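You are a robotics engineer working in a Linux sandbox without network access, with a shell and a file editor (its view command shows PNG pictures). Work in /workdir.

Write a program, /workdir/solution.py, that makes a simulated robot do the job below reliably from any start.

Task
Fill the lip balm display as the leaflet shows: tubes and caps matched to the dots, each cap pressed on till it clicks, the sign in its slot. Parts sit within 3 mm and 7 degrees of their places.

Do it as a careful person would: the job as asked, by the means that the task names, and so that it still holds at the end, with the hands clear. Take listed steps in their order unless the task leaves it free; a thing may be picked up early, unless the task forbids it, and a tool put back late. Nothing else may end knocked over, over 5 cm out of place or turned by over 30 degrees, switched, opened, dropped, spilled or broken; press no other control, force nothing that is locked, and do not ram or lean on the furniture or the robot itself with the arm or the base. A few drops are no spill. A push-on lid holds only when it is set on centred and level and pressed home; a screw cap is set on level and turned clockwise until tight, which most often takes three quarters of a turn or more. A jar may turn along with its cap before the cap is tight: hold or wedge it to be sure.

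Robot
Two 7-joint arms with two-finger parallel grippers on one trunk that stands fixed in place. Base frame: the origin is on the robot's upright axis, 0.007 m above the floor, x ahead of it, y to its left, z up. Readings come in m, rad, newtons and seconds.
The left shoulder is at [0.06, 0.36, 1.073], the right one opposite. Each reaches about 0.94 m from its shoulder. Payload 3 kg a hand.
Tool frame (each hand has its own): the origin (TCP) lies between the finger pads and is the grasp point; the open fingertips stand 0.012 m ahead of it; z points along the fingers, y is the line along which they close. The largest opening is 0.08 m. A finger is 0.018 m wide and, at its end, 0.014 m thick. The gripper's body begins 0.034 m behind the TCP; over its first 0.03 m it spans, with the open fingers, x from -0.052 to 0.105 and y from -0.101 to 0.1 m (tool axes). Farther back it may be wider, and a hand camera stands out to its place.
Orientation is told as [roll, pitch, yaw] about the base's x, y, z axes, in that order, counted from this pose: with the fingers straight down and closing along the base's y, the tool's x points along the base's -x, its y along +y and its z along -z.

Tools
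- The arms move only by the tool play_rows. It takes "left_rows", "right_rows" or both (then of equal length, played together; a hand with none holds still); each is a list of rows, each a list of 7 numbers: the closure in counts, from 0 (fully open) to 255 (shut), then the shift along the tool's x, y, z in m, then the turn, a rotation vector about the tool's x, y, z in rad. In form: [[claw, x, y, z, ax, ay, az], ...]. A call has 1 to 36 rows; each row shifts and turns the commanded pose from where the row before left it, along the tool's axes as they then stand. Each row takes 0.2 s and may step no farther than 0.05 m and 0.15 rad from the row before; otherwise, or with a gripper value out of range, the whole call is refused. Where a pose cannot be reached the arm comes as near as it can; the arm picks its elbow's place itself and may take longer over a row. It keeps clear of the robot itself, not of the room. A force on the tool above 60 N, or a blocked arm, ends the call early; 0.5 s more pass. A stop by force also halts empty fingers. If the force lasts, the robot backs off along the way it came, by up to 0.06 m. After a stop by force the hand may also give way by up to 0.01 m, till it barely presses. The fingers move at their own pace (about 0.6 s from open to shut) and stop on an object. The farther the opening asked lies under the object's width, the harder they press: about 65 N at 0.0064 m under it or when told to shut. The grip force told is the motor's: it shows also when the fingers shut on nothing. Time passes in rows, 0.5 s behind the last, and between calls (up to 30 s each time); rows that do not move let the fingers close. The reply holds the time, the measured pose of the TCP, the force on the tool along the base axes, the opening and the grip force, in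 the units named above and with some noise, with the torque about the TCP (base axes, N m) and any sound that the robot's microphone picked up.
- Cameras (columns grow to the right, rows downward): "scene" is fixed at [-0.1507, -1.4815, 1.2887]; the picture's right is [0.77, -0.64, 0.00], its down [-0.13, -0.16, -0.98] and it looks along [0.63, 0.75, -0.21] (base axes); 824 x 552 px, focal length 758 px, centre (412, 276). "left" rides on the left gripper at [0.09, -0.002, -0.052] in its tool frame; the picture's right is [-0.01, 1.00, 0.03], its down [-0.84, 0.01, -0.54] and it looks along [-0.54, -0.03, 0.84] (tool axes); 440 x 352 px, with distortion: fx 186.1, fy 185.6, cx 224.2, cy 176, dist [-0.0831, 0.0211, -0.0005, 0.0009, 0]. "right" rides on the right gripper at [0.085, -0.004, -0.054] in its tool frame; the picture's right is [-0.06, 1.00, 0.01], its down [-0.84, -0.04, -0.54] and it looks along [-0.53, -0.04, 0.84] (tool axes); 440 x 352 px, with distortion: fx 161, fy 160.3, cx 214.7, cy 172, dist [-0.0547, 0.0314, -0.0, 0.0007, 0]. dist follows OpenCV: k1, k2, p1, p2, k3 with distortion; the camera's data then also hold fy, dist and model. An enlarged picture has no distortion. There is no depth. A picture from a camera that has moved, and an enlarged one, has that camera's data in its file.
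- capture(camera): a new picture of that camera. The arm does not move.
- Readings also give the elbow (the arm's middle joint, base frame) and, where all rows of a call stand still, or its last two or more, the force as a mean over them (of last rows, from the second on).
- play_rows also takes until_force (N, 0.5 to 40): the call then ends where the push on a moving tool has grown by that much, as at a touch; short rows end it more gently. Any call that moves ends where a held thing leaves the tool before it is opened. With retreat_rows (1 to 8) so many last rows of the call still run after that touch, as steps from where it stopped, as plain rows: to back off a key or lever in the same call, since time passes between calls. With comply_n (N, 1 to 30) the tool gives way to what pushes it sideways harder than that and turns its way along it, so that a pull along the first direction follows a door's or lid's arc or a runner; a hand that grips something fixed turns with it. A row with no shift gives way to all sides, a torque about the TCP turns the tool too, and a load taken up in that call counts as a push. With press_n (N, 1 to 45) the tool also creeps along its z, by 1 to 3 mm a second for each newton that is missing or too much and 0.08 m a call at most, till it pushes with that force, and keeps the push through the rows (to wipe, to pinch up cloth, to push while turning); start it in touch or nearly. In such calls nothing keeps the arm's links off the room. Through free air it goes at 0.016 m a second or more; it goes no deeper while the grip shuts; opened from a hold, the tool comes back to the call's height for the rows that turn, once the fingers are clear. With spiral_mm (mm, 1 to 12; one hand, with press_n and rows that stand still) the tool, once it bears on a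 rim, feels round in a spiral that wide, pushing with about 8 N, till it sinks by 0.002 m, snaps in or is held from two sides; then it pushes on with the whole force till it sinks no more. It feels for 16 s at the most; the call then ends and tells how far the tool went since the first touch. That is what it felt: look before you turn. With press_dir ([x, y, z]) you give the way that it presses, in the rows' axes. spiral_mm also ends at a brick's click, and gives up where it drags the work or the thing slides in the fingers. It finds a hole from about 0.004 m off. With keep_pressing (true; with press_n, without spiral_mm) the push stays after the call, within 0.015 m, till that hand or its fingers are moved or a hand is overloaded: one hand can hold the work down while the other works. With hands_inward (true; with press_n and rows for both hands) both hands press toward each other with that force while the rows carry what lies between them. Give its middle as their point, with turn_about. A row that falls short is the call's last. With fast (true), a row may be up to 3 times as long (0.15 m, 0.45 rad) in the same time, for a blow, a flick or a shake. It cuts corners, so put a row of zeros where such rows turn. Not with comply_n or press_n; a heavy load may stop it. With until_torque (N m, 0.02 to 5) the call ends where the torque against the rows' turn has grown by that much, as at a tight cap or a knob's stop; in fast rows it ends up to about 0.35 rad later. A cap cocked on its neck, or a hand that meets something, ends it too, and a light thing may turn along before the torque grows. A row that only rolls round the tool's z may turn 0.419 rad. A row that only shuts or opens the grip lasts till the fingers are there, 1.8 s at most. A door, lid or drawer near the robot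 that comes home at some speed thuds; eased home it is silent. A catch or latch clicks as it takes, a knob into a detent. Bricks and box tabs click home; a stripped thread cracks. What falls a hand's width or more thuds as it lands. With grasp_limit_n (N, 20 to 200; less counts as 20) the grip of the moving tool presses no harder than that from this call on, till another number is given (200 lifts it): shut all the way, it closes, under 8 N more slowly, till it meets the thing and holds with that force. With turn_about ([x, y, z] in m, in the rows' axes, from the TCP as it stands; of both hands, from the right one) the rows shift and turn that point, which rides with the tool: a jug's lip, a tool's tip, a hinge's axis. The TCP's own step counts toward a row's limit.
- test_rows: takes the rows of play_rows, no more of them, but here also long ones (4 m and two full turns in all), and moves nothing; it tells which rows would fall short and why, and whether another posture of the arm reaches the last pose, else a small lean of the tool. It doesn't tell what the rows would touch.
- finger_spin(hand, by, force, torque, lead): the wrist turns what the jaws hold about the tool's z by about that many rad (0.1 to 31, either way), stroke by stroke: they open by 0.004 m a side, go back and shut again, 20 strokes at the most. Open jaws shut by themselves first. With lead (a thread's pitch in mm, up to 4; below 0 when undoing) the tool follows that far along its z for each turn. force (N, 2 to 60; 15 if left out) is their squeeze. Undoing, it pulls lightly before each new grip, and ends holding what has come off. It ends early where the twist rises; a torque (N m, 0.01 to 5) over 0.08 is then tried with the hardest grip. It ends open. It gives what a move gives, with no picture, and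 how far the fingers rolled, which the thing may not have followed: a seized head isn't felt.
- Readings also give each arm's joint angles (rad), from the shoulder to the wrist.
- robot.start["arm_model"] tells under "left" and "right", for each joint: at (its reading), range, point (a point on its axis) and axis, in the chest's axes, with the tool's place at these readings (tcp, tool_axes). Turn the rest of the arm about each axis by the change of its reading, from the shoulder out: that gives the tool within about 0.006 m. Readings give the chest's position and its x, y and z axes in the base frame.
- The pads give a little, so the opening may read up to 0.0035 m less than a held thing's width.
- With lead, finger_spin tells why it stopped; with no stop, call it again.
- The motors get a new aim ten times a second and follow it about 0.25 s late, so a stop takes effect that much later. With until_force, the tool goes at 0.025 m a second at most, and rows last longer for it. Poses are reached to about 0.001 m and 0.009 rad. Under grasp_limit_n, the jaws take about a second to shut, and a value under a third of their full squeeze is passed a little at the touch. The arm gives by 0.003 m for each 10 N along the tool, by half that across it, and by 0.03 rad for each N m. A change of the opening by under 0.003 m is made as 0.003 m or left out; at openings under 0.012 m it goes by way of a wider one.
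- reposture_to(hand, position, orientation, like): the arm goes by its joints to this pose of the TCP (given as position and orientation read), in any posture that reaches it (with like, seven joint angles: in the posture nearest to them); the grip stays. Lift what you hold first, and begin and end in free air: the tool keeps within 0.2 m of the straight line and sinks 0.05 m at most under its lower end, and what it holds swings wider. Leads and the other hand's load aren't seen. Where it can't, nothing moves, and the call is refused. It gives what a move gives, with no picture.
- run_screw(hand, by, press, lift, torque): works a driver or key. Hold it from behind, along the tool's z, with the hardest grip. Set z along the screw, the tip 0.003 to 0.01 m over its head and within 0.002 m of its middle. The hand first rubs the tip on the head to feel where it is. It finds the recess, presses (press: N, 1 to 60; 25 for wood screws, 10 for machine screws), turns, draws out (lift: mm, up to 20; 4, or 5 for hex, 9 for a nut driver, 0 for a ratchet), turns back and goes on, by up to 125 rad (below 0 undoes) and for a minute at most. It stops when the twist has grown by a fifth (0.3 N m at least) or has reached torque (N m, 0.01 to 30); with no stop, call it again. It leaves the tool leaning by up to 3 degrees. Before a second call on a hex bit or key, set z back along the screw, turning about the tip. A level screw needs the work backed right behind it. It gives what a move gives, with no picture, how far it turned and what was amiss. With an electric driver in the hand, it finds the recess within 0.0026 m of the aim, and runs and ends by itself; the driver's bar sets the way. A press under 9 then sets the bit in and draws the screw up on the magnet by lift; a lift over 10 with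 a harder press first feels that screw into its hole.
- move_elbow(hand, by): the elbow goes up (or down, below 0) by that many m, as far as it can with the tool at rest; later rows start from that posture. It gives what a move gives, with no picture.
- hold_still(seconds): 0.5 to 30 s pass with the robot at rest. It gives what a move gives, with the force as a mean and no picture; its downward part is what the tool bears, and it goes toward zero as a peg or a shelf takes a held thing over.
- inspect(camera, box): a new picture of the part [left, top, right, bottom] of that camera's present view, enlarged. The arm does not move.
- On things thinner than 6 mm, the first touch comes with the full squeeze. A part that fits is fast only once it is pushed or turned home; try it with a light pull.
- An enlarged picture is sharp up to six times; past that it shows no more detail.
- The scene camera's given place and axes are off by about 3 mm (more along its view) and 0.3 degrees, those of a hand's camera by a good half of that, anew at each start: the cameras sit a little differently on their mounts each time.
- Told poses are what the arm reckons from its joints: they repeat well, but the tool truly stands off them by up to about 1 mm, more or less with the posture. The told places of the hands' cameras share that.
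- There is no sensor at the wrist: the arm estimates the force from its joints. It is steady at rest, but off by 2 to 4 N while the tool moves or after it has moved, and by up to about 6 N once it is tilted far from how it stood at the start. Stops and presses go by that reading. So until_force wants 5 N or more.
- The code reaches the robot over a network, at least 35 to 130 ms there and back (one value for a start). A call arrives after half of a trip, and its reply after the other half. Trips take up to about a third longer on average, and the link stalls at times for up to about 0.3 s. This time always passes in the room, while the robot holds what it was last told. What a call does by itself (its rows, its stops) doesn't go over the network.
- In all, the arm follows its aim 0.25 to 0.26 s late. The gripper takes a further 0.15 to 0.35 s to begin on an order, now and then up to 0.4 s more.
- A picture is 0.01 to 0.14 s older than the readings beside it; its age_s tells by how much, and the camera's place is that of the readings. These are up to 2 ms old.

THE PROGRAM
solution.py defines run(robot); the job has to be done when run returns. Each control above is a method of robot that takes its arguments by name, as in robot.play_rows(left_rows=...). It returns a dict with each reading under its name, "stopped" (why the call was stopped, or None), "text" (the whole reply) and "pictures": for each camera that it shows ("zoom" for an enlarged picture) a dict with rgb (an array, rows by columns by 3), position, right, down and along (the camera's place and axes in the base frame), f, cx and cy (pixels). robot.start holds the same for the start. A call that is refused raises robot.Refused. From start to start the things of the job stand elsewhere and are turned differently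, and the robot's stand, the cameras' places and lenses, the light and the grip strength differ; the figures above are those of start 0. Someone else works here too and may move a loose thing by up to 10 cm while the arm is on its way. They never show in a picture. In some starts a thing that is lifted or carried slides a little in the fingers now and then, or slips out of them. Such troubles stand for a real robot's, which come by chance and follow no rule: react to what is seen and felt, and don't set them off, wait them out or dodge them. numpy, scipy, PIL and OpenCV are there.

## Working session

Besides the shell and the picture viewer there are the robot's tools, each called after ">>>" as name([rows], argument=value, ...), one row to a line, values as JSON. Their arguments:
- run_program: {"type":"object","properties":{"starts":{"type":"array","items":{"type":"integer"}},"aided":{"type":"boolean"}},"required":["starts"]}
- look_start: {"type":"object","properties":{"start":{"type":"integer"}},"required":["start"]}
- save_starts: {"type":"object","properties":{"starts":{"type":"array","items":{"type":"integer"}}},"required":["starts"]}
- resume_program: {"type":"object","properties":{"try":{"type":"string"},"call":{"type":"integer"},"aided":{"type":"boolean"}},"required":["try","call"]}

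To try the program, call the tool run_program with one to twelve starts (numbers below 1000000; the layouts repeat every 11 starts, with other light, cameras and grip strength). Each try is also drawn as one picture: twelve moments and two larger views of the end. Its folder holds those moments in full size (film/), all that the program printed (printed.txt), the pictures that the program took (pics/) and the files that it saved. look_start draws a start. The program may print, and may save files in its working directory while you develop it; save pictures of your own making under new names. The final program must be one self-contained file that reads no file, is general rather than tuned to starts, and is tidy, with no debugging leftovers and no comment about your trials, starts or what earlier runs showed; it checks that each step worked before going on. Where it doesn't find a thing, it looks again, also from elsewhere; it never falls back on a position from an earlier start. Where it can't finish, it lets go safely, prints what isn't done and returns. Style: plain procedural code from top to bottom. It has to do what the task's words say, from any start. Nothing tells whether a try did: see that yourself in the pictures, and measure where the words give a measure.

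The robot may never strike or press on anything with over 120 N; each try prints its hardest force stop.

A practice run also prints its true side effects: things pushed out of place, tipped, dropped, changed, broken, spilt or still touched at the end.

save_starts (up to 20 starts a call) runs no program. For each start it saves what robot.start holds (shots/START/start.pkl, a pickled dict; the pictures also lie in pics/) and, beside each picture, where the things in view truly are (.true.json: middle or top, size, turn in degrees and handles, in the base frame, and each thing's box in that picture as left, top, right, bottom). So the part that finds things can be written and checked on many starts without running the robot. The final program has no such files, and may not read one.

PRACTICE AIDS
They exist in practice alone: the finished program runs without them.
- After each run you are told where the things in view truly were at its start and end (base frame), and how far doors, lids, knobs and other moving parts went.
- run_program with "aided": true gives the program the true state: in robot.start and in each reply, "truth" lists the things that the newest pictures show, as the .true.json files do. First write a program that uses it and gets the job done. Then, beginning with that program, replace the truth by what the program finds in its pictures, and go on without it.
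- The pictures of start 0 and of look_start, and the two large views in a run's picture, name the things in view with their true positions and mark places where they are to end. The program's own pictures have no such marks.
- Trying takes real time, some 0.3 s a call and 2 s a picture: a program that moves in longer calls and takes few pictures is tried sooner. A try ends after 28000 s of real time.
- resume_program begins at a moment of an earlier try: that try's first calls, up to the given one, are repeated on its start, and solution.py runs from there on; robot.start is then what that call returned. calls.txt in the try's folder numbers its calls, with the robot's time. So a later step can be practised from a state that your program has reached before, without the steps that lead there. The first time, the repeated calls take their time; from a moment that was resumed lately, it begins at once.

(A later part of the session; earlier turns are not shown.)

```bash
cd /workdir && cat src/p5_find.py
```

```text
# ---------------------------------------------------------------- finding things

def guess_stand(view):
    """Find the pattern of the seven dots.  Returns the stand's pose and its apparent scale, or None."""
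    spots = {colour: size(np.subtract(hole, (DOT_AHEAD, 0, 0))) for colour, hole in HOLES.items()}
    wanted = {colour: complex(*spot[:2]) for colour, spot in spots.items()}
    seen = {}
    for colour, spot in spots.items():
        seen[colour] = []
        for blob in blobs(view, colour, 4):
            point = on_level(view, blob.mean(axis=0), world["mat"] + spot[2])
            if 0.1 < len(blob) / (np.pi * (size(DOT_RADIUS) * pixels_per_metre(view, point)) ** 2) < 2.5:
                seen[colour].append(complex(*point[:2]))
    best, best_score = None, 3.0
    for one, two in combinations(HOLES, 2):
        for a, b in product(seen[one], seen[two]):
            factor = (b - a) / (wanted[two] - wanted[one])
            origin = a - factor * wanted[one]
            if 0.8 < abs(factor) < 1.25:
                misses = [min([abs(point - origin - factor * wanted[colour]) for point in seen[colour]], default=1)
                          for colour in HOLES]
                score = np.sum(np.exp(-(np.array(misses) / 0.005) ** 2))
                if score > best_score:
                    pose = np.array([origin.real, origin.imag, world["mat"]]), yawed(np.angle(factor))
                    best, best_score = (pose, abs(factor)), score
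    return best


def measure_kit(views):
    """Measure the mat's height and the kit's scale from the stand as both cameras see it."""
    guesses = [(view, guess_stand(view)) for view in views]
    guesses = [(view, *guess) for view, guess in guesses if guess]
    if len({view["arm"]["name"] for view, _, _ in guesses}) < 2:
        return False
    sights = [unit(placed(pose, (0, 0, 40)) - view["eye"]) for view, pose, _ in guesses]
    across = [np.eye(3) - np.outer(sight, sight) for sight in sights]
    middle = np.linalg.solve(sum(across), sum(each @ view["eye"] for each, (view, _, _) in zip(across, guesses)))
    view, pose, factor = guesses[0]
    scale = world["scale"] * factor * (view["eye"][2] - middle[2]) / (view["eye"] - placed(pose, (0, 0, 40)))[2]
    pose = middle - 40 * MM * scale * UP, pose[1]

    def outline(numbers, seen_by):
        offset = numbers[5:] * seen_by["arm"]["side"]
        axes = yawed(numbers[3]) @ pose[1] * (1 + numbers[4]) * scale / world["scale"]
        return stand_outline((pose[0] + numbers[:3] + offset, axes))

    spread = [0.005] * 3 + [0.05, 0.03] + [1.2 * MM] * 3
    numbers, share, _ = fit_outline([view for view, _, _ in guesses], outline, spread, 0.004, hidden_test(STAND))
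    if share < 0.6:
        return False
    world["stand"] = pose[0] + numbers[:3], yawed(numbers[3]) @ pose[1]
    world["mat"], world["scale"] = world["stand"][0][2], scale * (1 + numbers[4])
    return True


def follow_stand(views):
    """Measure the stand's pose anew, wherever it now is.  Returns how far it has gone, or None if it isn't seen."""
    before = world["stand"]
    last = np.r_[before[0][:2], world["mat"]], before[1]
    nearby = [shifted(last, (x * MM, y * MM, 0)) for y, x in product((0, -7, 7), (0, 7, -7, 14, 21))]
    for guess in chain(nearby[:1], (guess[0] for guess in map(guess_stand, views) if guess), nearby[1:]):
        world["stand"] = guess
        pose, share = fit_pose(views, STAND, guess, (0.004, 0.004, MM), (0, 0, 0.04), 0.004)
        if share > 0.6:
            world["stand"] = pose
            return np.abs(placed(pose, bounds_of(STAND)) - placed(before, bounds_of(STAND))).max()
    world["stand"] = before
    return None


def colour_scores(views, thing, feet, axes, hidden=None):
    """For each guess at a round part: how much of its colour lies inside and around it, and how much is in sight."""
    radius, length = size(RADIUS[thing[0]]), size(COLOURED_LENGTH[thing[0]])
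    inner = [(u, v, 0) for u in (-0.65, 0, 0.65) for v in (-0.8, -0.4, 0, 0.4, 0.8)]
    outer = [(u, v, 0) for u in (-1.45, 1.45) for v in (-0.6, 0, 0.6)]
    outer += [(u, v, v) for u in (-0.5, 0, 0.5) for v in (-1, 1)]
    u, v, beyond = np.array(inner + outer).T
    inside, outside, in_sight = np.zeros((3, len(feet)))
    for view in views if len(feet) else ():
        centres = feet + axes * length / 2
        sight = unit(centres - view["eye"])
        sideways = unit(np.cross(axes, sight))
        end_on = np.abs(np.sum(axes * sight, axis=1, keepdims=True))
        extent = length / 2 * np.sqrt(1 - end_on ** 2) + radius * end_on * np.sqrt(np.maximum(1 - u ** 2, 0))
        points = (centres[:, None] + (radius * u)[:, None] * sideways[:, None]
                  + (v * extent + 0.45 * radius * beyond)[..., None] * np.cross(sight, sideways)[:, None])
        pixels = project(view, points)
        match = sample(np.float32(colour_mask(view, thing[1])), pixels)
        shown = in_picture(view, pixels)
        if hidden and shown.any():
            shown[shown] = ~hidden(view, (points - radius * sight[:, None])[shown])
        weight = shown[:, :len(inner)].mean(axis=1)
        inside += (match * shown)[:, :len(inner)].mean(axis=1)
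        outside += (match * shown)[:, len(inner):].mean(axis=1) * weight
        in_sight += weight
    return inside / (in_sight + 0.15), outside / (in_sight + 0.15), in_sight


def sightings(views, thing):
    """The middles of the patches that have a part's colour and about its size, as (view, pixel)."""
    found = []
    for view in views:
        for blob in blobs(view, thing[1]):
            point = on_level(view, blob.mean(axis=0), world["mat"] + 0.02)
            if 0.3 < len(blob) / (size(RADIUS[thing[0]]) * pixels_per_metre(view, point)) ** 2 < 40:
                found.append((view, blob.mean(axis=0)))
    return found


def with_room(thing, guesses):
    """Those guesses that are within reach and do not put the part inside another one."""
    middles = guesses[:, :3] + guesses[:, 3:] * size(COLOURED_LENGTH[thing[0]]) / 2
    room = np.linalg.norm(middles[:, None] - solids(thing)[0][:, :3], axis=2).min(axis=1, initial=1.0)
    within = np.all((middles[:, :2] > WORK_AREA[0]) & (middles[:, :2] < WORK_AREA[1]), axis=1)
    return guesses[within & (room > 1.5 * size(RADIUS[thing[0]]))]


def resting_guesses(thing, seen):
    """Where a part could stand or lie on something level, or sit in the display: rows of (foot, axis)."""
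    radius, length = size(RADIUS[thing[0]]), size(COLOURED_LENGTH[thing[0]])
    level_axes = np.array([direction(90 * DEG, heading) for heading in np.arange(0, 180, 15) * DEG])
    guesses = [np.zeros((0, 6))]
    for (view, pixel), level in product(seen, world["mat"] + size([0] + [high[2] for _, high in STAND_BLOCKS[:2]])):
        middles = np.array([on_level(view, pixel, level + share * length) for share in np.linspace(0.1, 0.9, 9)])
        feet = np.c_[middles[:, :2], np.full(len(middles), level)]
        guesses.append(np.c_[feet, np.tile(UP, (len(feet), 1))][np.abs(support_height(feet) - level) < MM])
        middle = on_level(view, pixel, level + radius)
        if abs(support_height(middle[None])[0] - level) < MM:
            guesses.append(np.c_[middle - level_axes * length / 2, level_axes])
    seats = [np.r_[seat_of((thing[0], colour))[0], UP] for colour in HOLES
             if (("tube", colour) in world["done"]) == (thing[0] == "cap") and (thing[0], colour) not in world["done"]]
    return np.vstack([with_room(thing, np.concatenate(guesses)), *seats])


def leaning_guesses(thing, seen):
    """Guesses in all directions about the points where most lines of sight to the part's colour cross."""
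    half = size(COLOURED_LENGTH[thing[0]]) / 2
    points = np.array([on_level(*each, world["mat"] + height) for each in seen for height in np.arange(0, 0.11, 0.003)])
    points = with_room(thing, np.c_[points, np.zeros_like(points)])[:, :3]
    misses = [np.cross(points - view["eye"], unit(rays(view, pixel))) for view, pixel in seen]
    votes = np.exp(-np.sum(np.square(misses), axis=2) / 0.005 ** 2).sum(axis=0)
    axes = np.array([direction(slant, heading) for slant in np.arange(0, 91, 15) * DEG
                     for heading in np.linspace(0, 2 * np.pi, int(24 * np.sin(slant)) + 1, endpoint=False)])
    guesses = [np.zeros((0, 6))]
    while len(guesses) < 10 and votes.any():
        middle = points[votes.argmax()]
        votes[np.linalg.norm(points - middle, axis=1) < 0.012] = 0
        guesses += [np.c_[middle - axes * half * share, axes] for share in (0.8, 1.0, 1.2)]
    return np.concatenate(guesses)


def fit_resting(views, thing, pose, search, height_known=True):
    """Refine the pose of a thing that is at rest."""
    shift = search, search, MM if height_known else search
    if thing == SIGN:
        turning = (0.004 if height_known else 0.1), 0.1, 0.08
        return fit_pose(views, SIGN, pose, shift, turning, search, (0, 0, SIGN_HEIGHT))
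    turning, steepness = 0.0, abs(pose[1][2, 2])
    if steepness < 0.999:
        pose, turning = (pose[0], axes_along(pose[1][:, 2])), (0.15, 0.01 if height_known and steepness < 0.03 else 0.15, 0)
    return fit_pose(views, thing, pose, shift, turning, search, (0, 0, LENGTH[thing[0]] / 2))


def end_for_end(thing, pose):
    """A part turned over, so that its coloured body stays where it is."""
    return turned_about(pose, placed(pose, (0, 0, COLOURED_LENGTH[thing[0]] / 2)), np.pi * pose[1][:, 0])


def mouth_evidence(views, cap, pose):
    """Above zero if a cap's mouth, which is darker than its rim, is at the end where the pose has it."""
    circle = np.array([direction(90 * DEG, angle) for angle in np.arange(0, 360, 15) * DEG])
    hidden, evidence = hidden_test(cap), 0.0
    for view in views:
        facing = unit(view["eye"] - middle_of(cap, pose)) @ pose[1][:, 2]
        rings = placed(pose, np.multiply.outer((7.0, 4.5, 3.0, 1.5), circle) + CAP_LENGTH * UP * (facing > 0))
        pixels = project(view, rings)
        if abs(facing) > 0.25 and in_picture(view, pixels).all() and not hidden(view, rings[0]).any():
            values = sample(view["hsv"], pixels)[..., 2]
            brightness = np.percentile(values[1:], 15) / max(np.median(values[0]), 1)
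            evidence += facing * abs(facing) * np.clip(brightness - 0.78, -0.15, 0.15)
    return evidence


def best_guess(views, thing, guesses, last_seen, height_known):
    """Fit the likeliest guesses at a part.  Returns the best one's rating, pose and share of outline found."""
    inside, around, _ = colour_scores(views, thing, guesses[:, :3], guesses[:, 3:])
    guesses = guesses[np.argsort(around - inside - 0.2 * (guesses[:, 5] == 1))[:80]]
    bonus = 0.12 * (guesses[:, 5] == 1)
    if last_seen:
        guesses, bonus = np.vstack([guesses, np.r_[last_seen[0], last_seen[1][:, 2]]]), np.r_[bonus, 0.2]
    inside, around, in_sight = colour_scores(views, thing, guesses[:, :3], guesses[:, 3:], hidden_test(thing))
    scores = inside - around + bonus - 0.15 * np.clip(2 - in_sight, 0, 2)
    found, tried = [(0.0, None, 0.0)], []
    for i in np.argsort(-scores):
        if scores[i] < max(0.3, scores.max() - 0.12) or len(tried) == 3:
            break
        if all(np.linalg.norm(guesses[i, :3] - each) > 0.006 for each in tried):
            tried.append(guesses[i, :3])
            starts = [(guesses[i, :3], rotation_between(UP, guesses[i, 3:]))]
            if thing[0] == "tube" and not (height_known and is_upright(starts[0])):
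                starts.append(end_for_end(thing, starts[0]))
            for start in starts:
                pose, share = fit_resting(views, thing, start, 0.004, height_known)
                if lowest(thing, pose) > world["mat"] - 0.011:
                    found.append((share + scores[i], pose, share))
    return max(found, key=lambda each: each[0])


def polish_tube(views, tube, pose):
    """Fit a tube again from around a pose, since its long sides hold a fit even where its ends are off."""
    if is_upright(pose):
        starts = [shifted(pose, (x, y, 0)) for x, y in product((0, -0.007, 0.007), repeat=2)]
    else:
        starts = [shifted(each, along * pose[1][:, 2])
                  for each in (pose, end_for_end(tube, pose)) for along in (0, -0.005, 0.005)]
    pose, share = max((fit_resting(views, tube, start, 0.004) for start in starts), key=lambda each: each[1])
    if not is_upright(pose):
        for start in (pose, end_for_end(tube, pose)):
            free = fit_resting(views, tube, fit_resting(views, tube, start, 0.004, False)[0], 0.003, False)
            if free[1] > share + 0.06:
                pose, share = free
    return pose, share


def find_part(views, thing, last_seen):
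    """The likeliest pose of a part, and the share of its outline that was found there."""
    seen = sightings(views, thing)
    rating, pose, share = best_guess(views, thing, resting_guesses(thing, seen), last_seen, True)
    if seen and (share < 0.65 or not is_upright(pose)):
        leaning = best_guess(views, thing, leaning_guesses(thing, seen), None, False)
        if leaning[0] > rating and leaning[2] > share + 0.08:
            _, pose, share = leaning
        if pose and thing[0] == "tube":
            pose, share = polish_tube(views, thing, pose)
    if pose and thing[0] == "cap" and mouth_evidence(views, thing, pose) < 0:
        pose = end_for_end(thing, pose)
    return pose, share


def fit_in_slot(views):
    """Fit the sign in its slot, where it may lean either way or sit too high."""
    seat, pivot = seat_of(SIGN), (0, 0, SLOT_DEPTH / 2)
    views, fits = [view for view in views if shows_face(view, seat)], [(None, 0.0)]
    for lean, lift in product((0, -4, 4), (0, 0.009)):
        start = shifted(turned_about(seat, placed(seat, pivot), lean * DEG * seat[1][:, 1]), lift * UP)
        if presence(views, SIGN, start) != 0:
            fits.append(fit_pose(views, SIGN, start, (0, 0.002, 0.008), (0.05, 0.05, 0.005), 0.008, pivot))
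    return max(fits, key=lambda each: each[1])


def sign_guesses(views, slants):
    """Poses that put the sign's stripe on a long green patch, with the sign at these slants and an edge on the mat."""
    guesses, half, level = [], size(SIGN_HALF_LENGTH), size(SIGN_HEIGHT - SIGN_STRIPE / 2)
    for view in views:
        for blob, slant in product(blobs(view, "stripe", 15), np.multiply(slants, DEG)):
            points = on_level(view, blob, world["mat"] + max(level * np.cos(slant), -4 * MM))
            middle = points.mean(axis=0)
            along = np.linalg.svd(points - middle, full_matrices=False)[2][0]
            along *= np.sign(along[1])
            spread, axes = (points - middle) @ along, yawed(np.arctan2(-along[0], along[1])) @ turn([0, slant, 0])
            if 0.9 < np.ptp(spread) / half < 2.4:
                guesses += [(middle + offset * along - level * axes[:, 2], axes)
                            for offset in (spread.min() + half, spread.max() - half)]
    return guesses


def fit_face(views, pose, search, height_known):
    """Fit the sign in those views that show its face."""
    return fit_resting([view for view in views if shows_face(view, pose)], SIGN, pose, search, height_known)


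def has_pale_face(views, pose):
    """Whether some picture shows most of the sign's face at this pose, and shows it pale."""
    face = placed(pose, list(product([0], range(-60, 61, 10), range(5, 76, 10))))
    for view in views:
        pixels = project(view, face)
        if np.mean(in_picture(view, pixels) & (sample(view["hsv"], pixels[None])[0, :, 1] < 0.2)) > 0.6:
            return True
    return False


def find_sign(views, last_seen):
    """Find the sign by its long green stripe: in its slot, standing on the mat, or else fallen over."""
    found = [fit_in_slot(views)] + [fit_face(views, guess, 0.005, True) for guess in sign_guesses(views, [0])]
    if max(share for _, share in found) < 0.8:
        guesses = sign_guesses(views, np.outer((-1, 1), (5, 20, 35, 50, 65, 76, 84, 90, 98, 110)).ravel())
        guesses = sorted((guess for guess in guesses if has_pale_face(views, guess)),
                         key=lambda guess: -(presence(views, SIGN, guess) or 0))
        for guess in guesses[:16] + [last_seen] * bool(last_seen):
            pose, share = fit_face(views, fit_face(views, guess, 0.012, False)[0], 0.005, False)
            if presence(views, SIGN, pose) and has_pale_face(views, pose):
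                # A pose that is free in all directions fits more easily, so it counts for less.
                found.append((pose, 0.85 * share))
    return max((each for each in found if each[1] > 0.45), key=lambda each: each[1], default=(None, 0.0))


def presence(views, thing, pose):
    """How clearly a thing's colour shows where it should be, or None if that place is out of sight."""
    if thing[0] == "tube":
        # Seen from its end, a tube hides behind its white neck.
        views = [view for view in views if unit(view["eye"] - pose[0]) @ pose[1][:, 2] < 0.92]
    if thing != SIGN:
        # Blur washes out the colour of a part that is only a few pixels wide.
        views = [view for view in views if size(RADIUS[thing[0]]) * pixels_per_metre(view, pose[0]) > 5]
        inside, _, in_sight = colour_scores(views, thing, pose[0][None], pose[1][None, :, 2], hidden_test(thing))
        return inside[0] if in_sight[0] > 0.6 else None
    stripe = placed(pose, np.linspace((0, -66, 85), (0, 66, 85), 20))
    matches = []
    for view in views:
        if not shows_face(view, pose) or size(SIGN_STRIPE) * pixels_per_metre(view, stripe[10]) < 5:
            continue
        pixels = project(view, stripe)
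        nearby = cv2.dilate(colour_map(view, "stripe"), np.ones((7, 7), np.uint8))
        matches.extend(sample(nearby, pixels[None])[0][in_picture(view, pixels) & ~hidden_test(SIGN)(view, stripe)])
    return np.mean(matches) if len(matches) > 12 else None


def review(views, near):
    """Check that the loose things in sight are still there, and refine those near a point."""
    gone = []
    for thing, pose in list(world["loose"].items()):
        score = presence(views, thing, pose)
        if score is None or score > 0.12 and np.linalg.norm(pose[0] - near) > 0.15:
            continue
        refined, share = fit_resting(views, thing, pose, 0.003)
        if share > 0.6:
            world["loose"][thing] = refined
        elif score <= 0.12 and world["missed"].count(thing) < 2:
            gone.append(thing)
    if gone:
        world["missed"] += gone
        raise RuntimeError("no longer seen where it was: " + ", ".join(map(named, gone)))


def fit_pads(view, start):
    """How far, along the camera's axes, the hand's pads are seen from their places, and the share that fits."""
    def outline(numbers, _):
        return pad_outline(shifted(view["tool"], view["axes"] @ (start + numbers)), view["arm"]["width"])

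    numbers, share, _ = fit_outline([view], outline, (MM, MM, 3 * MM), 0.006,
                                    lambda _, points: np.zeros(len(points), bool))
    return start + numbers, share


def calibrate_camera(robot, arm):
    """Correct the camera's given place by where it sees the hand's own pads."""
    arm["claw"], fits = 0, []
    for x, y in ((0.55, 0.17), (0.58, 0.22), (0.52, 0.20)):
        travel(robot, arm, (np.array([x, arm["side"] * y, 0.95]), tool_axes(0, -30 * DEG)))
        view = look(robot, arm, np.concatenate([stroke[0] for stroke in pad_outline(arm["at"], arm["width"])]))
        fits += [fit_pads(view, np.multiply(start, MM)) for start in product((0, -2, 2), (0,), (0, -4, 4))]
        shift, share = max(fits, key=lambda each: each[1])
        if share > 0.7:
            arm["camera_shift"] = -arm["camera_axes"] @ shift
            return


def overview(robot, arm, place, band, spin=0, tilt=0):
    """Three pictures side by side of a band of the work top."""
    if not arm["held"]:
        arm["claw"] = 0
    travel(robot, arm, (np.multiply(place, (1, arm["side"], 1)), tool_axes(-arm["side"] * spin * DEG, tilt * DEG)))
    views = []
    for aside in (0.0, -0.22, 0.22):
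        y = arm["at"][0][1] + aside
        frame = np.array([(band[0], y, 0), (band[1], y, 0.09), (band[1], y - 0.13, 0.03), (band[1], y + 0.13, 0.03)])
        views.append(look(robot, arm, frame + world["mat"] * UP, 0.005))
        if world["stand"] is None and aside == 0:
            balance_white(views[0])
    return views


def is_in_place(thing, pose):
    """Whether a thing at this pose is in its place in the display.  The sign may lean, a cap may want pressing."""
    off = middle_of(thing, pose) - middle_of(thing, seat_of(thing))
    aside, above = np.multiply({"tube": (2.8, 2.5), "cap": (2.8, 5), "sign": (6, 2.5)}[thing[0]], MM)
    return np.linalg.norm(off[:2]) < aside and abs(off[2]) < above and angle_between(pose[1][:, 2], UP) < 7 * DEG


def find_things(views, last_seen):
    """Find each thing that is neither in its place nor in a hand.  Returns the least sure one's share."""
    for thing in list(world["done"]):
        score = presence(views, thing, seat_of(thing))
        if score is not None and score < 0.12:
            world["done"].discard(thing)
            world["clicked"].discard(thing)
    world["loose"], shares = {}, {}
    wanted = [SIGN] + [(kind, colour) for kind in ("tube", "cap") for colour in HOLES]
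    wanted = [thing for thing in wanted if thing not in known_poses()]
    # The second round knows what hides what.
    for thing in wanted + wanted:
        world["loose"].pop(thing, None)
        last = last_seen.get(thing)
        pose, shares[thing] = find_sign(views, last) if thing == SIGN else find_part(views, thing, last)
        if shares[thing] > 0.38:
            world["loose"][thing] = pose
    return min(shares.values(), default=1.0)


def find_clutter(views):
    """The points just over the mat, near the low parts, at which all views show the wood of some holder."""
    points = np.array(list(product(*map(np.arange, *WORK_AREA, (0.003, 0.003)), [world["mat"] + 0.007])))
    near = np.zeros(len(points), bool)
    for thing, pose in world["loose"].items():
        if thing[0] == "cap" or not is_upright(pose):
            around = size(LENGTH[thing[0]] / 2 + (120 if thing == SIGN else 28))
            near |= np.linalg.norm((points - middle_of(thing, pose))[:, :2], axis=1) < around
    points, hidden, (beads, boxes) = points[near], hidden_test(), solids()
    points = points[np.all(np.linalg.norm(points[:, None] - beads[:, :3], axis=2) > beads[:, 3] + 0.004, axis=1)]
    for pose, *box in boxes:
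        points = points[gaps_to(np.array([box]), (points - pose[0]) @ pose[1]) > 0.004]
    shown, tinted = np.zeros((2, len(points)))
    for view in views if len(points) else ():
        pixels = project(view, points)
        in_sight = in_picture(view, pixels) & ~hidden(view, points)
        hue, saturation, _ = sample(view["hsv"], pixels[None])[0].T
        shown += in_sight
        tinted += in_sight & (saturation > 0.17) & (np.abs(hue - 35) < 25)
    return points[(tinted >= 2) & (tinted > 0.8 * shown)]


def survey(robot):
    """Find the stand and all the loose things, looking from more places while one is missing or in doubt."""
    views, last_seen = [], world["loose"]
    world["views"] = views
    for number, lookout in enumerate(LOOKOUTS):
        for arm in innermost_first():
            views += overview(robot, arm, *lookout)
        if number == 0 or world["stand"] is None and not measure_kit(views):
            continue
        if follow_stand(views) is not None and find_things(views, last_seen) > 0.57:
            break
    if world["stand"] is None:
        raise RuntimeError("the stand was not found")
    for thing, pose in list(world["loose"].items()):
        if is_in_place(thing, pose):
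            del world["loose"][thing]
            world["done"].add(thing)
    things = {**world["loose"], STAND: world["stand"]}
    world["far"] = max(world["far"], *(placed(pose, bounds_of(thing))[:, 0].max() for thing, pose in things.items()))
    world["clutter"], world["surveyed"] = np.vstack([find_clutter(views), *world["bumps"]]), True
```

```bash
cd /workdir && cat src/p6_plan.py src/p7_parts.py
```

```text
# ---------------------------------------------------------------- choosing grasps
# A pose's cost grows as the arm nears the end of its reach or the hand comes close to something.

def clearance(arm, pose, width, spots):
    """The hand's least distance from the spots, the mat and the leaflet that leans behind the kit."""
    boxes = boxes_with_camera(arm, width)
    over_mat = pose[0][2] - world["mat"] + lowest_corner(boxes[len(FINGER_BOXES) * 2:], pose[1][2])
    leaflet, facing = np.array([world["far"] + 0.035, 0, world["mat"]]), unit(np.array([-1, 0, 0.4]))
    before_leaflet = (pose[0] - leaflet) @ facing + lowest_corner(boxes, facing @ pose[1])
    if min(over_mat, before_leaflet) < 0:
        return 0.0
    local = (spots[:, :3] - pose[0]) @ pose[1]
    close = (local[:, 2] < -0.02) | np.all(np.abs(local) < (0.032, width / 2 + 0.047, 0.032), axis=1)
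    return min(over_mat, before_leaflet, np.min(gaps_to(boxes, local[close]) - spots[close, 3], initial=1.0))


def clutter_cost(pose, width):
    """How much of the low clutter on the mat lies where the fingers would be."""
    local = (world["clutter"] - pose[0]) @ pose[1]
    local = local[np.all(np.abs(local) < (0.014, width / 2 + 0.03, 0.016), axis=1)]
    return np.sum(np.clip(1 - gaps_to(hand_boxes(width), local) / 0.003, 0, 1))


def pose_cost(arm, pose, width, spots):
    reach = max(stretch(arm, pose[0] + lift * UP, pose[1][:, 2]) for lift in (0, 0.035))
    if reach > REACH or pose[1][2, 2] > -0.35:
        return np.inf
    wrist = abs(wrist_turn(arm, pose)[1])
    gap = clearance(arm, pose, width, spots) if wrist < 148 * DEG else 0.0
    if gap < 1.5 * MM:
        return np.inf
    strain = (max(reach - 0.685, 0) / 0.018) ** 2 + (wrist / (150 * DEG)) ** 4
    return strain + (max(0.011 - gap, 0) / 0.0035) ** 2 + clutter_cost(pose, width)


def grasp_at(nominal_mm, axes):
    """A thing's pose in the tool frame when the pads' middle is on this point of it, with the tool at these axes."""
    return in_frame((size(nominal_mm) - PAD_MIDDLE * MM * axes[:, 2], axes), (np.zeros(3), np.eye(3)))


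def is_by_ends(in_hand):
    return abs(in_hand[1][1, 2]) > 0.7


def span_of(thing, in_hand):
    """How far a thing holds the pads apart."""
    return size(LENGTH[thing[0]] if is_by_ends(in_hand) else 2 * RADIUS[thing[0]])


def best_holding(arm, part, pose, in_hand, width, spots):
    """The cheapest way round a part's axis to hold it at this pose: (cost, the tool's pose).

    At a part that isn't upright the hand may stay a little higher, to keep the fingertips off the ground.
    """
    support, floor = support_height(middle_of(part, pose)[None])[0], lowest(part, pose)
    if support > world["mat"]:
        floor = max(floor, support)
    axes, fingers = axes_along(pose[1][:, 2]), hand_boxes(width)[:len(FINGER_BOXES) * 2]
    best = np.inf, None
    for spin in np.arange(0, 360, 10) * DEG:
        tool = tool_holding((pose[0], axes @ yawed(spin)), in_hand)
        lift = max(floor + 2 * MM - tool[0][2] - lowest_corner(fingers, tool[1][2]), 0)
        if lift < (2.5 if is_upright(pose) else 7.5) * MM:
            tool = shifted(tool, lift * UP)
            cost = pose_cost(arm, tool, width, spots) + (lift / 0.005) ** 2
            best = min(best, (cost, tool), key=lambda each: each[0])
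    return best


def best_goal(arm, part, in_hand, goals, spots, bound=np.inf):
    """Of goals given as (cost, pose), the cheapest one for a part that is held so: (cost, pose, the tool's pose)."""
    best = np.inf, None, None
    for cost, goal in goals:
        if cost < min(best[0], bound):
            holding, tool = best_holding(arm, part, goal, in_hand, span_of(part, in_hand) + RELEASE_SPARE, spots)
            if tool:
                cost += holding + (angle_between(tool[1][:, 2], -UP) / (25 * DEG)) ** 2
                best = min(best, (cost, goal, tool), key=lambda each: each[0])
    return best


def part_grasps(part, upright):
    """The ways to hold a part as (own cost, its pose in the hand).  A fallen one may also be taken by its ends."""
    heights = (GRASP_HEIGHTS if upright else FALLEN_HEIGHTS)[part[0]]
    tilts = sorted(range(-65, 60, 5) if upright else range(-175, 180, 10), key=abs)
    grasps = [(0.5 * rank + 3 * abs(aside), grasp_at((aside, 0, height), tool_axes(0, tilt * DEG)))
              for aside in (0, -4.5, 4.5) for tilt in tilts for rank, height in enumerate(heights)]
    if not upright:
        grasps += [(2 + abs(aside), grasp_at((aside, 0, LENGTH[part[0]] / 2), turn([way * 90 * DEG, 0, 0])))
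                   for aside in (0, -3, 3, -5.5, 5.5) for way in (-1, 1)]
    palm = BODY_BOXES[0][1][2] * MM
    return [grasp for grasp in grasps if placed(grasp[1], bounds_of(part))[:, 2].min() > palm + 4 * MM]


def around_goal(part, goal):
    """The obstacles at a goal.  They don't include the tube that a cap goes on."""
    return obstacles(goal[0], part, ("tube", part[1]) if is_in_place(part, goal) else None)


def plan_part(part, goals):
    """The best grasp that serves both for picking a part up and for one of the goals: (cost, arm, pose)."""
    pose = world["loose"][part]
    here, there = obstacles(pose[0], part), around_goal(part, goals[0][1])
    best = np.inf, None, None
    for (cost, in_hand), arm in product(part_grasps(part, is_upright(pose)), arms.values()):
        tilt = angle_between(in_hand[1][:, 2], -UP)
        least = min(own + ((tilt - angle_between(goal[1][:, 2], UP)) / (25 * DEG)) ** 2 for own, goal in goals)
        if cost + least < best[0]:
            picking, tool = best_holding(arm, part, pose, in_hand, span_of(part, in_hand) + PICK_SPARE, here)
            cost += picking
            if cost + least < best[0]:
                cost += best_goal(arm, part, in_frame(tool, pose), goals, there, best[0] - cost)[0]
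                best = min(best, (cost, arm, tool), key=lambda each: each[0])
    return best


def plan_press(cap):
    """The best pose for shut fingertips on top of a cap: (cost, arm, pose)."""
    seat = seat_of(cap)
    spots = obstacles(seat[0], cap, ("tube", cap[1]))
    best = np.inf, None, None
    for tilt, arm in product(sorted(range(-30, 35, 5), key=abs), arms.values()):
        cost = (tilt / 10) ** 2 + 4 * (np.linalg.norm(arm["at"][0] - seat[0]) > 0.1)
        if cost < best[0]:
            axes = tool_axes(0, tilt * DEG)
            touching = np.array([6.0 * np.sign(tilt), 0, 12.2]) * MM
            in_hand = in_frame((size(CAP_LENGTH) * UP - axes @ touching, axes), (np.zeros(3), np.eye(3)))
            pressing, tool = best_holding(arm, cap, seat, in_hand, 0.0, spots)
            best = min(best, (cost + pressing, arm, tool), key=lambda each: each[0])
    return best


def slot_entry(lean, depth, dip=0.0, inset=0.0):
    """The sign's pose when it leans toward the robot and reaches this far (m) into the slot.

    dip turns it so that one corner leads (the left one above zero), inset keeps that corner off the slot's end.
    """
    leaning = world["stand"][1] @ turn([0, -lean, 0])
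    axes, end = leaning @ turn([-dip, 0, 0]), np.sign(dip) * SIGN_HALF_LENGTH
    corner = placed(world["stand"], (SLOT_X, end, SLOT_TOP)) - leaning @ (0, np.sign(dip) * inset, depth)
    return corner - size(end) * axes[:, 1], axes


def depth_at(lean):
    """How far a leaning sign goes into the slot before it would jam."""
    return size(min(3 + 1.2 / np.tan(lean + 0.001), SLOT_DEPTH))


def best_lean(arm, in_hand, spots):
    """The least costly lean at which this arm can bring the held sign into the slot: (cost, lean)."""
    options = []
    for degrees in (0, 3, 8, 12):
        tool = tool_holding(slot_entry(degrees * DEG, depth_at(degrees * DEG)), in_hand)
        options.append((pose_cost(arm, tool, SIGN_OPENING, spots) + degrees / 3 + 8 * (degrees > 3), degrees * DEG))
    return min(options)


def sign_pinches(arm):
    """The pinches on the sign's top edge as (own cost, cost at the slot, the sign's pose in the hand)."""
    spots, pinches = obstacles(seat_of(SIGN)[0], SIGN), []
    for tilt, along, side in product(range(-50, 60, 10), (0, -25, 25, -50, 50), (-90, 90)):
        in_hand = grasp_at((0, along, PINCH_HEIGHT), tool_axes(side * DEG, tilt * DEG))
        sees_end = abs((arm["camera_place"] - in_hand[0]) @ in_hand[1][:, 1]) > size(SIGN_HALF_LENGTH + 15)
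        cost = (tilt / 30) ** 2 + (along / 60) ** 2 + 1.5 * (not sees_end)
        pinches.append((cost, best_lean(arm, in_hand, spots)[0], in_hand))
    return sorted(pinches, key=lambda pinch: pinch[0])


def least_slot_cost():
    return min(cost + at_slot for arm in arms.values() for cost, at_slot, _ in sign_pinches(arm))


def top_edge(pose):
    return box_spots(pose, *size([(0, -SIGN_HALF_LENGTH, SIGN_HEIGHT), (0, SIGN_HALF_LENGTH, SIGN_HEIGHT)]), 0.005)


def tipped_sign(pose, lean):
    """The sign turned about the pinch so that it leans toward the robot.

    The pinch stays straight over the foot, since a sign that is pulled over would jam in its holder.
    """
    axes = rotation_between(pose[1][:, 0], pose[1][:, 0] * (1, 1, 0)) @ pose[1]
    upright = middle_of(SIGN, pose) - size(SIGN_HEIGHT / 2) * axes[:, 2], axes
    return turned_about(upright, placed(upright, (0, 0, PINCH_HEIGHT)), -lean * axes[:, 1])


def plan_sign():
    """The best pinch for picking the sign up: (cost, arm, pose, the sign's pose in the hand).

    The hand may lean for more reach.  If the pinch does not serve at the slot, it leaves room for the other hand.
    """
    pose = world["loose"][SIGN]
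    spots, passing_on = obstacles(pose[0], SIGN), least_slot_cost() + HANDOVER_COST
    best = np.inf, None, None, None
    for arm in arms.values():
        for own, at_slot, in_hand in sign_pinches(arm):
            outward = arm["side"] * ((0, 0, -0.06) - in_hand[0]) @ in_hand[1][:, 1]
            later = min(at_slot, passing_on + (max(0.06 - outward, 0) / 0.02) ** 2)
            for lean in sorted(range(-10, 26, 2), key=abs):
                cost = own + later + (lean / 6) ** 2
                if cost < best[0]:
                    tipped = tipped_sign(pose, lean * DEG)
                    tool = tool_holding(tipped, in_hand)
                    cost += pose_cost(arm, tool, SIGN_PICK_OPENING, np.concatenate([spots, top_edge(tipped)]))
                    best = min(best, (cost, arm, tool, in_hand), key=lambda each: each[0])
    return best


def plan_take_over(giver):
    """The best pinch for the other hand on the held sign: (cost, the sign's pose in that hand)."""
    taker, pose = other_arm(giver), held_pose(giver)
    hand = [box_spots(giver["at"], *box, 0.012, 0.012) for box in boxes_with_camera(giver, SIGN_OPENING)]
    spots = np.concatenate(hand + [top_edge(pose)])
    best = np.inf, None
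    for own, at_slot, in_hand in sign_pinches(taker):
        cost, tool = own + min(at_slot, 40), tool_holding(pose, in_hand)
        if cost < best[0]:
            cost += max(pose_cost(taker, each, SIGN_OPENING, spots) for each in (tool, drawn_back(tool, 0.05)))
            best = min(best, (cost, in_hand), key=lambda each: each[0])
    return best


def is_bare_mat(views, point):
    """Whether a patch around the point is plain and pale in the views that show it."""
    patch = point + np.array(list(product(np.linspace(-0.02, 0.02, 11), np.linspace(-0.02, 0.02, 11), [0])))
    hidden, verdicts = hidden_test(), []
    for view in views:
        pixels = project(view, patch)
        shown = in_picture(view, pixels) & ~hidden(view, patch)
        if shown.mean() > 0.7:
            _, saturation, value = sample(view["hsv"], pixels[None])[0][shown].T
            verdicts.append(saturation.max() < 0.2 and value.min() > 0.65 * np.median(value))
    return bool(verdicts) and all(verdicts)


def free_place(part):
    """A point on bare mat with room around it, as near as can be to where both arms reach with ease."""
    spots = obstacles(np.array([0.7, 0.0]), part)
    options = []
    for x, y in product(np.arange(0.62, 0.78, 0.015), np.arange(-0.14, 0.15, 0.02)):
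        room = np.linalg.norm(spots[:, :2] - (x, y), axis=1).min(initial=1.0)
        options.append((np.hypot(x - 0.68, y) + 5 * max(0.06 - room, 0), x, y, room))
    for _, x, y, room in sorted(options):
        point = np.array([x, y, world["mat"]])
        if room > 0.03 and is_bare_mat(world["views"], point):
            return point
    raise RuntimeError("there is no free place on the mat")


def mat_goals(part):
    """The poses in which a part can be left at a free place as (cost, pose), the upright one first.

    If it has to lie, its top should point toward the robot, since the hand leans that way to stand it up.
    """
    place = free_place(part)
    goals = [(3, (place, np.eye(3)))]
    for slant, heading in product((90, 110, 180), np.arange(0, 360, 30) * DEG):
        axis = direction(slant * DEG, heading)
        pose = place - size(LENGTH[part[0]] / 2) * axis, axes_along(axis)
        cost = 12 + (slant - 90) / 5 + 3 * (1 + np.cos(heading)) ** 2
        goals.append((cost, shifted(pose, (world["mat"] - lowest(part, pose)) * UP)))
    return sorted(goals, key=lambda goal: goal[0])


# ---------------------------------------------------------------- picking up

def look_at(robot, arm, things, margin=0.01):
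    """A picture that frames these things, given as pairs (thing, pose)."""
    return look(robot, arm, np.concatenate([placed(pose, bounds_of(thing)) for thing, pose in things]), margin)


def follow(thing, grasp, before):
    """A grasp that was made for a thing's earlier pose, brought to where the thing is now known to be."""
    now = world["loose"][thing]
    point = (0, 0, LENGTH[thing[0]] / 2) if thing == SIGN else in_frame(before, grasp)[0] * UP / size(1)
    was, has_become = (complex(*pose[1][:2, 1 if thing == SIGN else 2]) for pose in (before, now))
    if abs(was) > 0.5:
        grasp = turned_about(grasp, placed(before, point), np.angle(has_become / was) * UP)
    return shifted(grasp, placed(now, point) - placed(before, point))


def mark_bump(arm, width):
    """Count the place of the fingertips as clutter from now on, so that the next grasp is another one."""
    tips = np.array(list(product((-0.006, 0, 0.006), (-width / 2 - 0.007, width / 2 + 0.007), (0.011, 0.013))))
    world["bumps"] += list(arm["at"][0] + tips @ arm["at"][1].T)


def approach(robot, arm, thing, grasp, width):
    """Bring the open hand down to a grasp, looking twice on the way, and correct it by what is seen."""
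    make_ready(robot, arm, width)
    travel(robot, arm, grasp)
    pose = world["loose"][thing]
    around = pose[0] + 0.03 * UP + corners((-0.08, -0.08, 0), (0.08, 0.08, 0))
    review([look(robot, arm, np.r_[around, placed(pose, bounds_of(thing))])], pose[0])
    grasp, pose = follow(thing, grasp, pose), world["loose"][thing]
    if clearance(arm, grasp, width, obstacles(pose[0], thing)) < 0.5 * MM:
        raise RuntimeError(f"there is no room for the hand at the {named(thing)}")
    heights = arm["aim"][0][2] - 0.01, grasp[0][2] + 0.06, grasp[0][2] + 0.03
    move(robot, arm, [raised_to(arm, grasp, height) for height in heights], 0.03)
    view = look_at(robot, arm, [(thing, pose)], 0.015)
    seen, share = fit_resting([view], thing, pose, 0.005)
    arm["in_doubt"] = share < 0.6 or not is_upright(pose)
    if share > 0.4:
        world["loose"][thing] = seen
    elif thing == SIGN or presence([view], thing, pose) is not None:
        raise RuntimeError(f"the {named(thing)} is not under the hand")
    grasp = follow(thing, grasp, pose)
    play(robot, arm, [(arm["aim"][0] + (grasp[0] - arm["at"][0]) * (1, 1, 0) - 0.004 * UP, grasp[1])], still=1)
    if lower_till_touch(robot, arm, arm["aim"][0][2] - grasp[0][2], 8) and arm["at"][0][2] > grasp[0][2] + 3 * MM:
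        mark_bump(arm, width)
        raise RuntimeError(f"the hand met something on its way down to the {named(thing)}")


def let_go(robot, arm, width):
    arm["held"] = None
    set_fingers(robot, arm, width)


def grip(robot, arm, thing, in_hand):
    """Shut the fingers and check that the thing is between them."""
    open_width = arm["width"]
    if thing == SIGN:
        # Shut briskly, so that the tipping sign has no time to sink between the pads.
        set_fingers(robot, arm, 0.0, grasp_limit_n=200)
    set_fingers(robot, arm, 0.0, grasp_limit_n=22)
    least, most = (0.3 * MM, 0.009) if thing == SIGN else span_of(thing, in_hand) + np.array([-0.005, 0.002])
    if not least < arm["width"] < most:
        mark_bump(arm, open_width)
        let_go(robot, arm, open_width)
        raise RuntimeError(f"the fingers did not close on the {named(thing)}")
    arm.update(held=thing, in_hand=in_hand)


def take(robot, arm, part):
    """Grip the part, which centres and straightens it between the pads, and lift it."""
    pose = in_frame(arm["at"], world["loose"][part])
    axis = unit(pose[1][:, 2] * ((0, 1, 0) if is_by_ends(pose) else (1, 0, 1)))
    foot = middle_of(part, pose) * (1, 0, 1) - size(LENGTH[part[0]] / 2) * axis
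    grip(robot, arm, part, (foot, axes_along(axis)))
    del world["loose"][part]
    move(robot, arm, [shifted(arm["aim"], 0.03 * UP)], 0.006)


def neighbours(part):
    """The loose parts that may be in the way at a part or at its place, nearest first."""
    places = np.array([middle_of(part, world["loose"][part]), seat_of(part)[0]])
    distances = {other: np.linalg.norm((middle_of(other, pose) - places)[:, :2], axis=1).min()
                 for other, pose in world["loose"].items() if other not in (part, SIGN)}
    return sorted((other for other in distances if distances[other] < 0.11), key=distances.get)


def choose_pick(candidates):
    """Which part to pick up and how: (cost, arm, pose, part, whether it goes straight to its place).

    A part goes by way of the mat if no one grasp serves for the whole way.  If no candidate can be grasped at all,
    a neighbour is put aside.
    """
    plans = []
    for part in candidates:
        upright, relays = is_upright(world["loose"][part]), world["relayed"].count(part)
        plans.append((*plan_part(part, [(0, seat_of(part))]), part, True))
        if plans[-1][0] > 6:
            goals = [(cost + 20 * relays * (is_upright(goal) == upright), goal) for cost, goal in mat_goals(part)]
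            plans.append((*plan_part(part, goals[:1] if upright else goals), part, False))
        if min(plan[0] for plan in plans) < (4 + 8 * bool(relays) if upright else 40):
            break
    for part in neighbours(candidates[0]):
        if min(plan[0] for plan in plans) == np.inf and world["relayed"].count(part) < 2:
            plans.append((*plan_part(part, mat_goals(part)), part, False))
    return min(plans, key=lambda plan: plan[0])


def pick_part(robot, candidates):
    """Pick up one of these parts.  Fallen ones and those that were put down on the way come first."""
    cost, arm, grasp, part, direct = choose_pick(
        sorted(candidates, key=lambda each: (is_upright(world["loose"][each]), each not in world["relayed"])))
    if cost == np.inf:
        raise RuntimeError("no grasp was found for the " + " or the ".join(named(each) for each in candidates))
    approach(robot, arm, part, grasp, span_of(part, in_frame(grasp, world["loose"][part])) + PICK_SPARE)
    arm["tries_left"] = 2 if direct else 0
    take(robot, arm, part)


# ---------------------------------------------------------------- putting in tubes and caps

def measure_in_hand(arm, view):
    """Find how a part sits between the pads, which may have let it slide.  Returns whether it was seen."""
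    thing, hidden = arm["held"], hidden_test(arm["held"])
    before = from_frame(view["tool"], arm["in_hand"])
    pads, axes = view["tool"][0] + PAD_MIDDLE * MM * view["tool"][1][:, 2], view["tool"][1]

    def adjusted(pose, numbers):
        return shifted(turned_about(pose, pads, numbers[3] * axes[:, 1]), axes @ numbers[:3])

    # A cap is so short that a swing looks much like a shift; it is only reckoned with when there is a reason.
    swings = (0, -8, 8, -20, 20) if thing[0] == "tube" or arm["in_doubt"] else (0,)
    results = []
    for swing, slide in product(swings, (0, 3.5, 7, 12, -5)):
        start = adjusted(before, (0, 0, slide * MM, swing * DEG))
        spread = (2 if arm["in_doubt"] else 0.6) * MM, 0.5 * MM, 2 * MM, 0.08 if swing else 0.004
        numbers, share, _ = fit_outline([view], lambda n, _: outline_of(thing, adjusted(start, n), view, start),
                                        spread, 0.003, hidden)
        results.append((share - 0.25 * (swing != 0), adjusted(start, numbers)))
        if share > 0.75:
            break
    share, pose = max(results, key=lambda each: each[0])
    if share > 0.3:
        arm["in_hand"] = in_frame(view["tool"], pose)
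    return share > 0.3


def straight_over(arm, point):
    """The tool's pose that brings the held part upright with its lower end at this point."""
    axes = arm["aim"][1]
    axis = axes @ arm["in_hand"][1][:, 2]
    if angle_between(axis, UP) > 1.2 * DEG:
        axes = rotation_between(axis, UP) @ axes
    return point - axes @ arm["in_hand"][0], axes


def carry_over(robot, arm, goals):
    """Carry the held part to above the best of the goals.  Returns that goal and the tool's pose for it."""
    part = arm["held"]
    _, goal, tool = best_goal(arm, part, arm["in_hand"], goals, around_goal(part, goals[0][1]))
    if tool is None:
        raise RuntimeError(f"the {named(part)} cannot be put in place as it is held")
    park(robot, other_arm(arm))
    travel(robot, arm, tool)
    return goal, tool


def check_stand(view):
    """Measure the stand anew.  Returns whether it is still where the hand was sent for it."""
    gone = follow_stand([view])
    if gone is None:
        raise RuntimeError("the stand is not seen")
    return gone < 0.008


def measure_standing(view, thing):
    """The pose of a tube or a cap in the display, where it may lean a little."""
    start = shifted(seat_of(thing), (thing[0] == "cap") * size(CAP_PROUD) * UP)
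    pose, share = fit_pose([view], thing, start, (0.6 * MM, 0.6 * MM, 2 * MM), (0.02, 0.02, 0), 0.005)
    if share > 0.35 and is_in_place(thing, pose):
        return pose
    if world["missed"].count(thing) < 2:
        world["missed"].append(thing)
        world["done"].discard(thing)
        raise RuntimeError(f"the {named(thing)} is not seen in its place")
    return start


def mouth_of(thing, view=None):
    """Where a part's lower end goes in: the hole's mouth for a tube, the top of its tube for a cap."""
    tube = "tube", thing[1]
    if thing == tube:
        return placed(world["stand"], HOLES[thing[1]])
    return placed(measure_standing(view, tube) if view else seat_of(tube), (0, 0, TUBE_LENGTH))


def line_up(robot, arm):
    """Hold the part just over its hole or tube, correcting by sight.  Returns that mouth's place."""
    thing, tube = arm["held"], ("tube", arm["held"][1])
    for _ in range(3):
        move(robot, arm, [straight_over(arm, mouth_of(thing) + 0.008 * UP)], 0.03)
        view = look_at(robot, arm, [(STAND, world["stand"]), (thing, held_pose(arm))], 0.0)
        if not check_stand(view):
            raise RuntimeError("the stand has moved")
        if thing != tube:
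            view = look_at(robot, arm, [(thing, held_pose(arm)), (tube, seat_of(tube))], 0.004)
        if not measure_in_hand(arm, view):
            raise RuntimeError(f"the {named(thing)} is not seen in the hand")
        mouth = mouth_of(thing, view)
        off = mouth - held_pose(arm)[0]
        if angle_between(held_pose(arm)[1][:, 2], UP) < 2.5 * DEG and -0.012 < off[2] < -0.004:
            break
    for _ in range(2):
        off = mouth - held_pose(arm)[0]
        if np.linalg.norm(off[:2]) > 0.2 * MM:
            play(robot, arm, [shifted(arm["aim"], off * (1, 1, 0) - 1.6 * MM * UP)], still=2)
    return mouth


def push_in(robot, arm, mouth, depth):
    """Lower the held part till it touches.  Returns whether it went in below the mouth by about this depth."""
    for force in (6, 10):
        lower_till_touch(robot, arm, held_pose(arm)[0][2] - mouth[2] + depth + 4 * MM, force)
        reached = mouth[2] - held_pose(arm)[0][2]
        if reached < 2 * MM or reached > depth - 2.5 * MM:
            break
    return reached > depth - 5 * MM


def feel_in(robot, arm):
    """Search for the opening in a small spiral under a light push."""
    play(robot, arm, [], still=3, press_n=9, spiral_mm=3, press_dir=(-UP @ arm["aim"][1]).tolist())
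    arm["aim"] = arm["at"][0], arm["aim"][1]


def fit_part(robot, arm):
    """Put the held tube into its hole, or the held cap on its tube, and let go."""
    thing = arm["held"]
    for _ in range(3):
        carry_over(robot, arm, [(0, seat_of(thing))])
        view = look_at(robot, arm, [(STAND, world["stand"]), (thing, held_pose(arm))])
        measure_in_hand(arm, view)
        if check_stand(view):
            break
    review([view], seat_of(thing)[0])
    depth = size(HOLE_DEPTH if thing[0] == "tube" else TUBE_LENGTH - TUBE_BODY - CAP_PROUD)
    for attempt in range(4):
        mouth, clicks = line_up(robot, arm), world["clicks"]
        if push_in(robot, arm, mouth, depth):
            break
        if attempt:
            feel_in(robot, arm)
            if push_in(robot, arm, mouth, depth):
                break
        rise(robot, arm, max(mouth[2] - held_pose(arm)[0][2], 0) + 0.01)
        arm["in_doubt"] = True
    else:
        raise RuntimeError(f"the {named(thing)} would not go in")
    let_go(robot, arm, span_of(thing, arm["in_hand"]) + RELEASE_SPARE)
    world["done"].add(thing)
    if world["clicks"] > clicks:
        world["clicked"].add(thing)
    rise(robot, arm, 0.035)
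    if is_finished(thing):
        confirm_seated(robot, arm, thing)


def confirm_seated(robot, arm, thing):
    """Look whether a tube or cap is down in its place.  Returns its pose."""
    return measure_standing(look_at(robot, arm, [(thing, seat_of(thing))], 0.018), thing)


def press_cap(robot, cap):
    """Press a cap down with the shut fingertips, harder in stages, till it clicks."""
    _, arm, tool = plan_press(cap)
    if tool is None:
        raise RuntimeError(f"the {named(cap)} cannot be reached for pressing")
    park(robot, other_arm(arm))
    arm["claw"], above = claw_for(size(2 * CAP_RADIUS) + RELEASE_SPARE), shifted(tool, 0.03 * UP)
    shift, turning = in_frame(arm["aim"], above)
    if np.linalg.norm(shift) > 0.03 or Rotation.from_matrix(turning).magnitude() > 0.3:
        travel(robot, arm, tool)
    move(robot, arm, [above], 0.03)
    top = (0, 0, CAP_LENGTH)
    tool = shifted(tool, placed(confirm_seated(robot, arm, cap), top) - placed(seat_of(cap), top))
    arm["claw"], clicks = 255, world["clicks"]
    move(robot, arm, [above, above, shifted(tool, 0.004 * UP)], 0.01)
    if arm["width"] > 3 * MM:
        set_fingers(robot, arm, 0.0)
    if not lower_till_touch(robot, arm, 0.018, 6):
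        raise RuntimeError(f"the fingertips missed the {named(cap)}")
    start, down = arm["aim"], (-UP @ arm["aim"][1]).tolist()
    for force in (13, 21, 29, 37, 45, 45, None):
        if world["clicks"] > clicks:
            break
        # The arm bends under the load, which would carry the fingertips aside.
        steady = shifted(arm["aim"], (start[0] - arm["at"][0]) * (1, 1, 0))
        if force is None:
            play(robot, arm, [shifted(steady, -0.006 * UP)], 0.001, still=2)
        elif play(robot, arm, [steady], still=2, press_n=force, press_dir=down):
            break
    eased = shifted(start, 0.8 * MM * max(arm["force"][2], 0) * UP)
    play(robot, arm, [eased, shifted(eased, 0.03 * UP)], 0.012, still=2)
    if world["clicks"] == clicks:
        raise RuntimeError(f"the {named(cap)} did not click")
    world["clicked"].add(cap)


def set_down(robot, arm):
    """Stand the held part on a free place of the mat, or lay it there if the grasp allows no more, and let go."""
    part = arm["held"]
    goal, tool = carry_over(robot, arm, mat_goals(part))
    if is_upright(goal):
        for height, margin in ((0.009, 0.03), (0.005, 0.015)):
            measure_in_hand(arm, look_at(robot, arm, [(part, held_pose(arm))], margin))
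            move(robot, arm, [straight_over(arm, goal[0] + height * UP)], 0.03)
    else:
        move(robot, arm, [shifted(tool, 0.012 * UP)], 0.03)
    for force in (5, 8):
        lower_till_touch(robot, arm, lowest(part, held_pose(arm)) - world["mat"] + 0.005, force)
        if lowest(part, held_pose(arm)) < world["mat"] + 2 * MM:
            break
    world["loose"][part] = np.r_[held_pose(arm)[0][:2], goal[0][2]], goal[1]
    world["relayed"].append(part)
    world["surveyed"] = is_upright(goal) and not (arm["in_doubt"] and part[0] == "cap")
    let_go(robot, arm, span_of(part, arm["in_hand"]) + PICK_SPARE)
    rise(robot, arm, 0.035)
```

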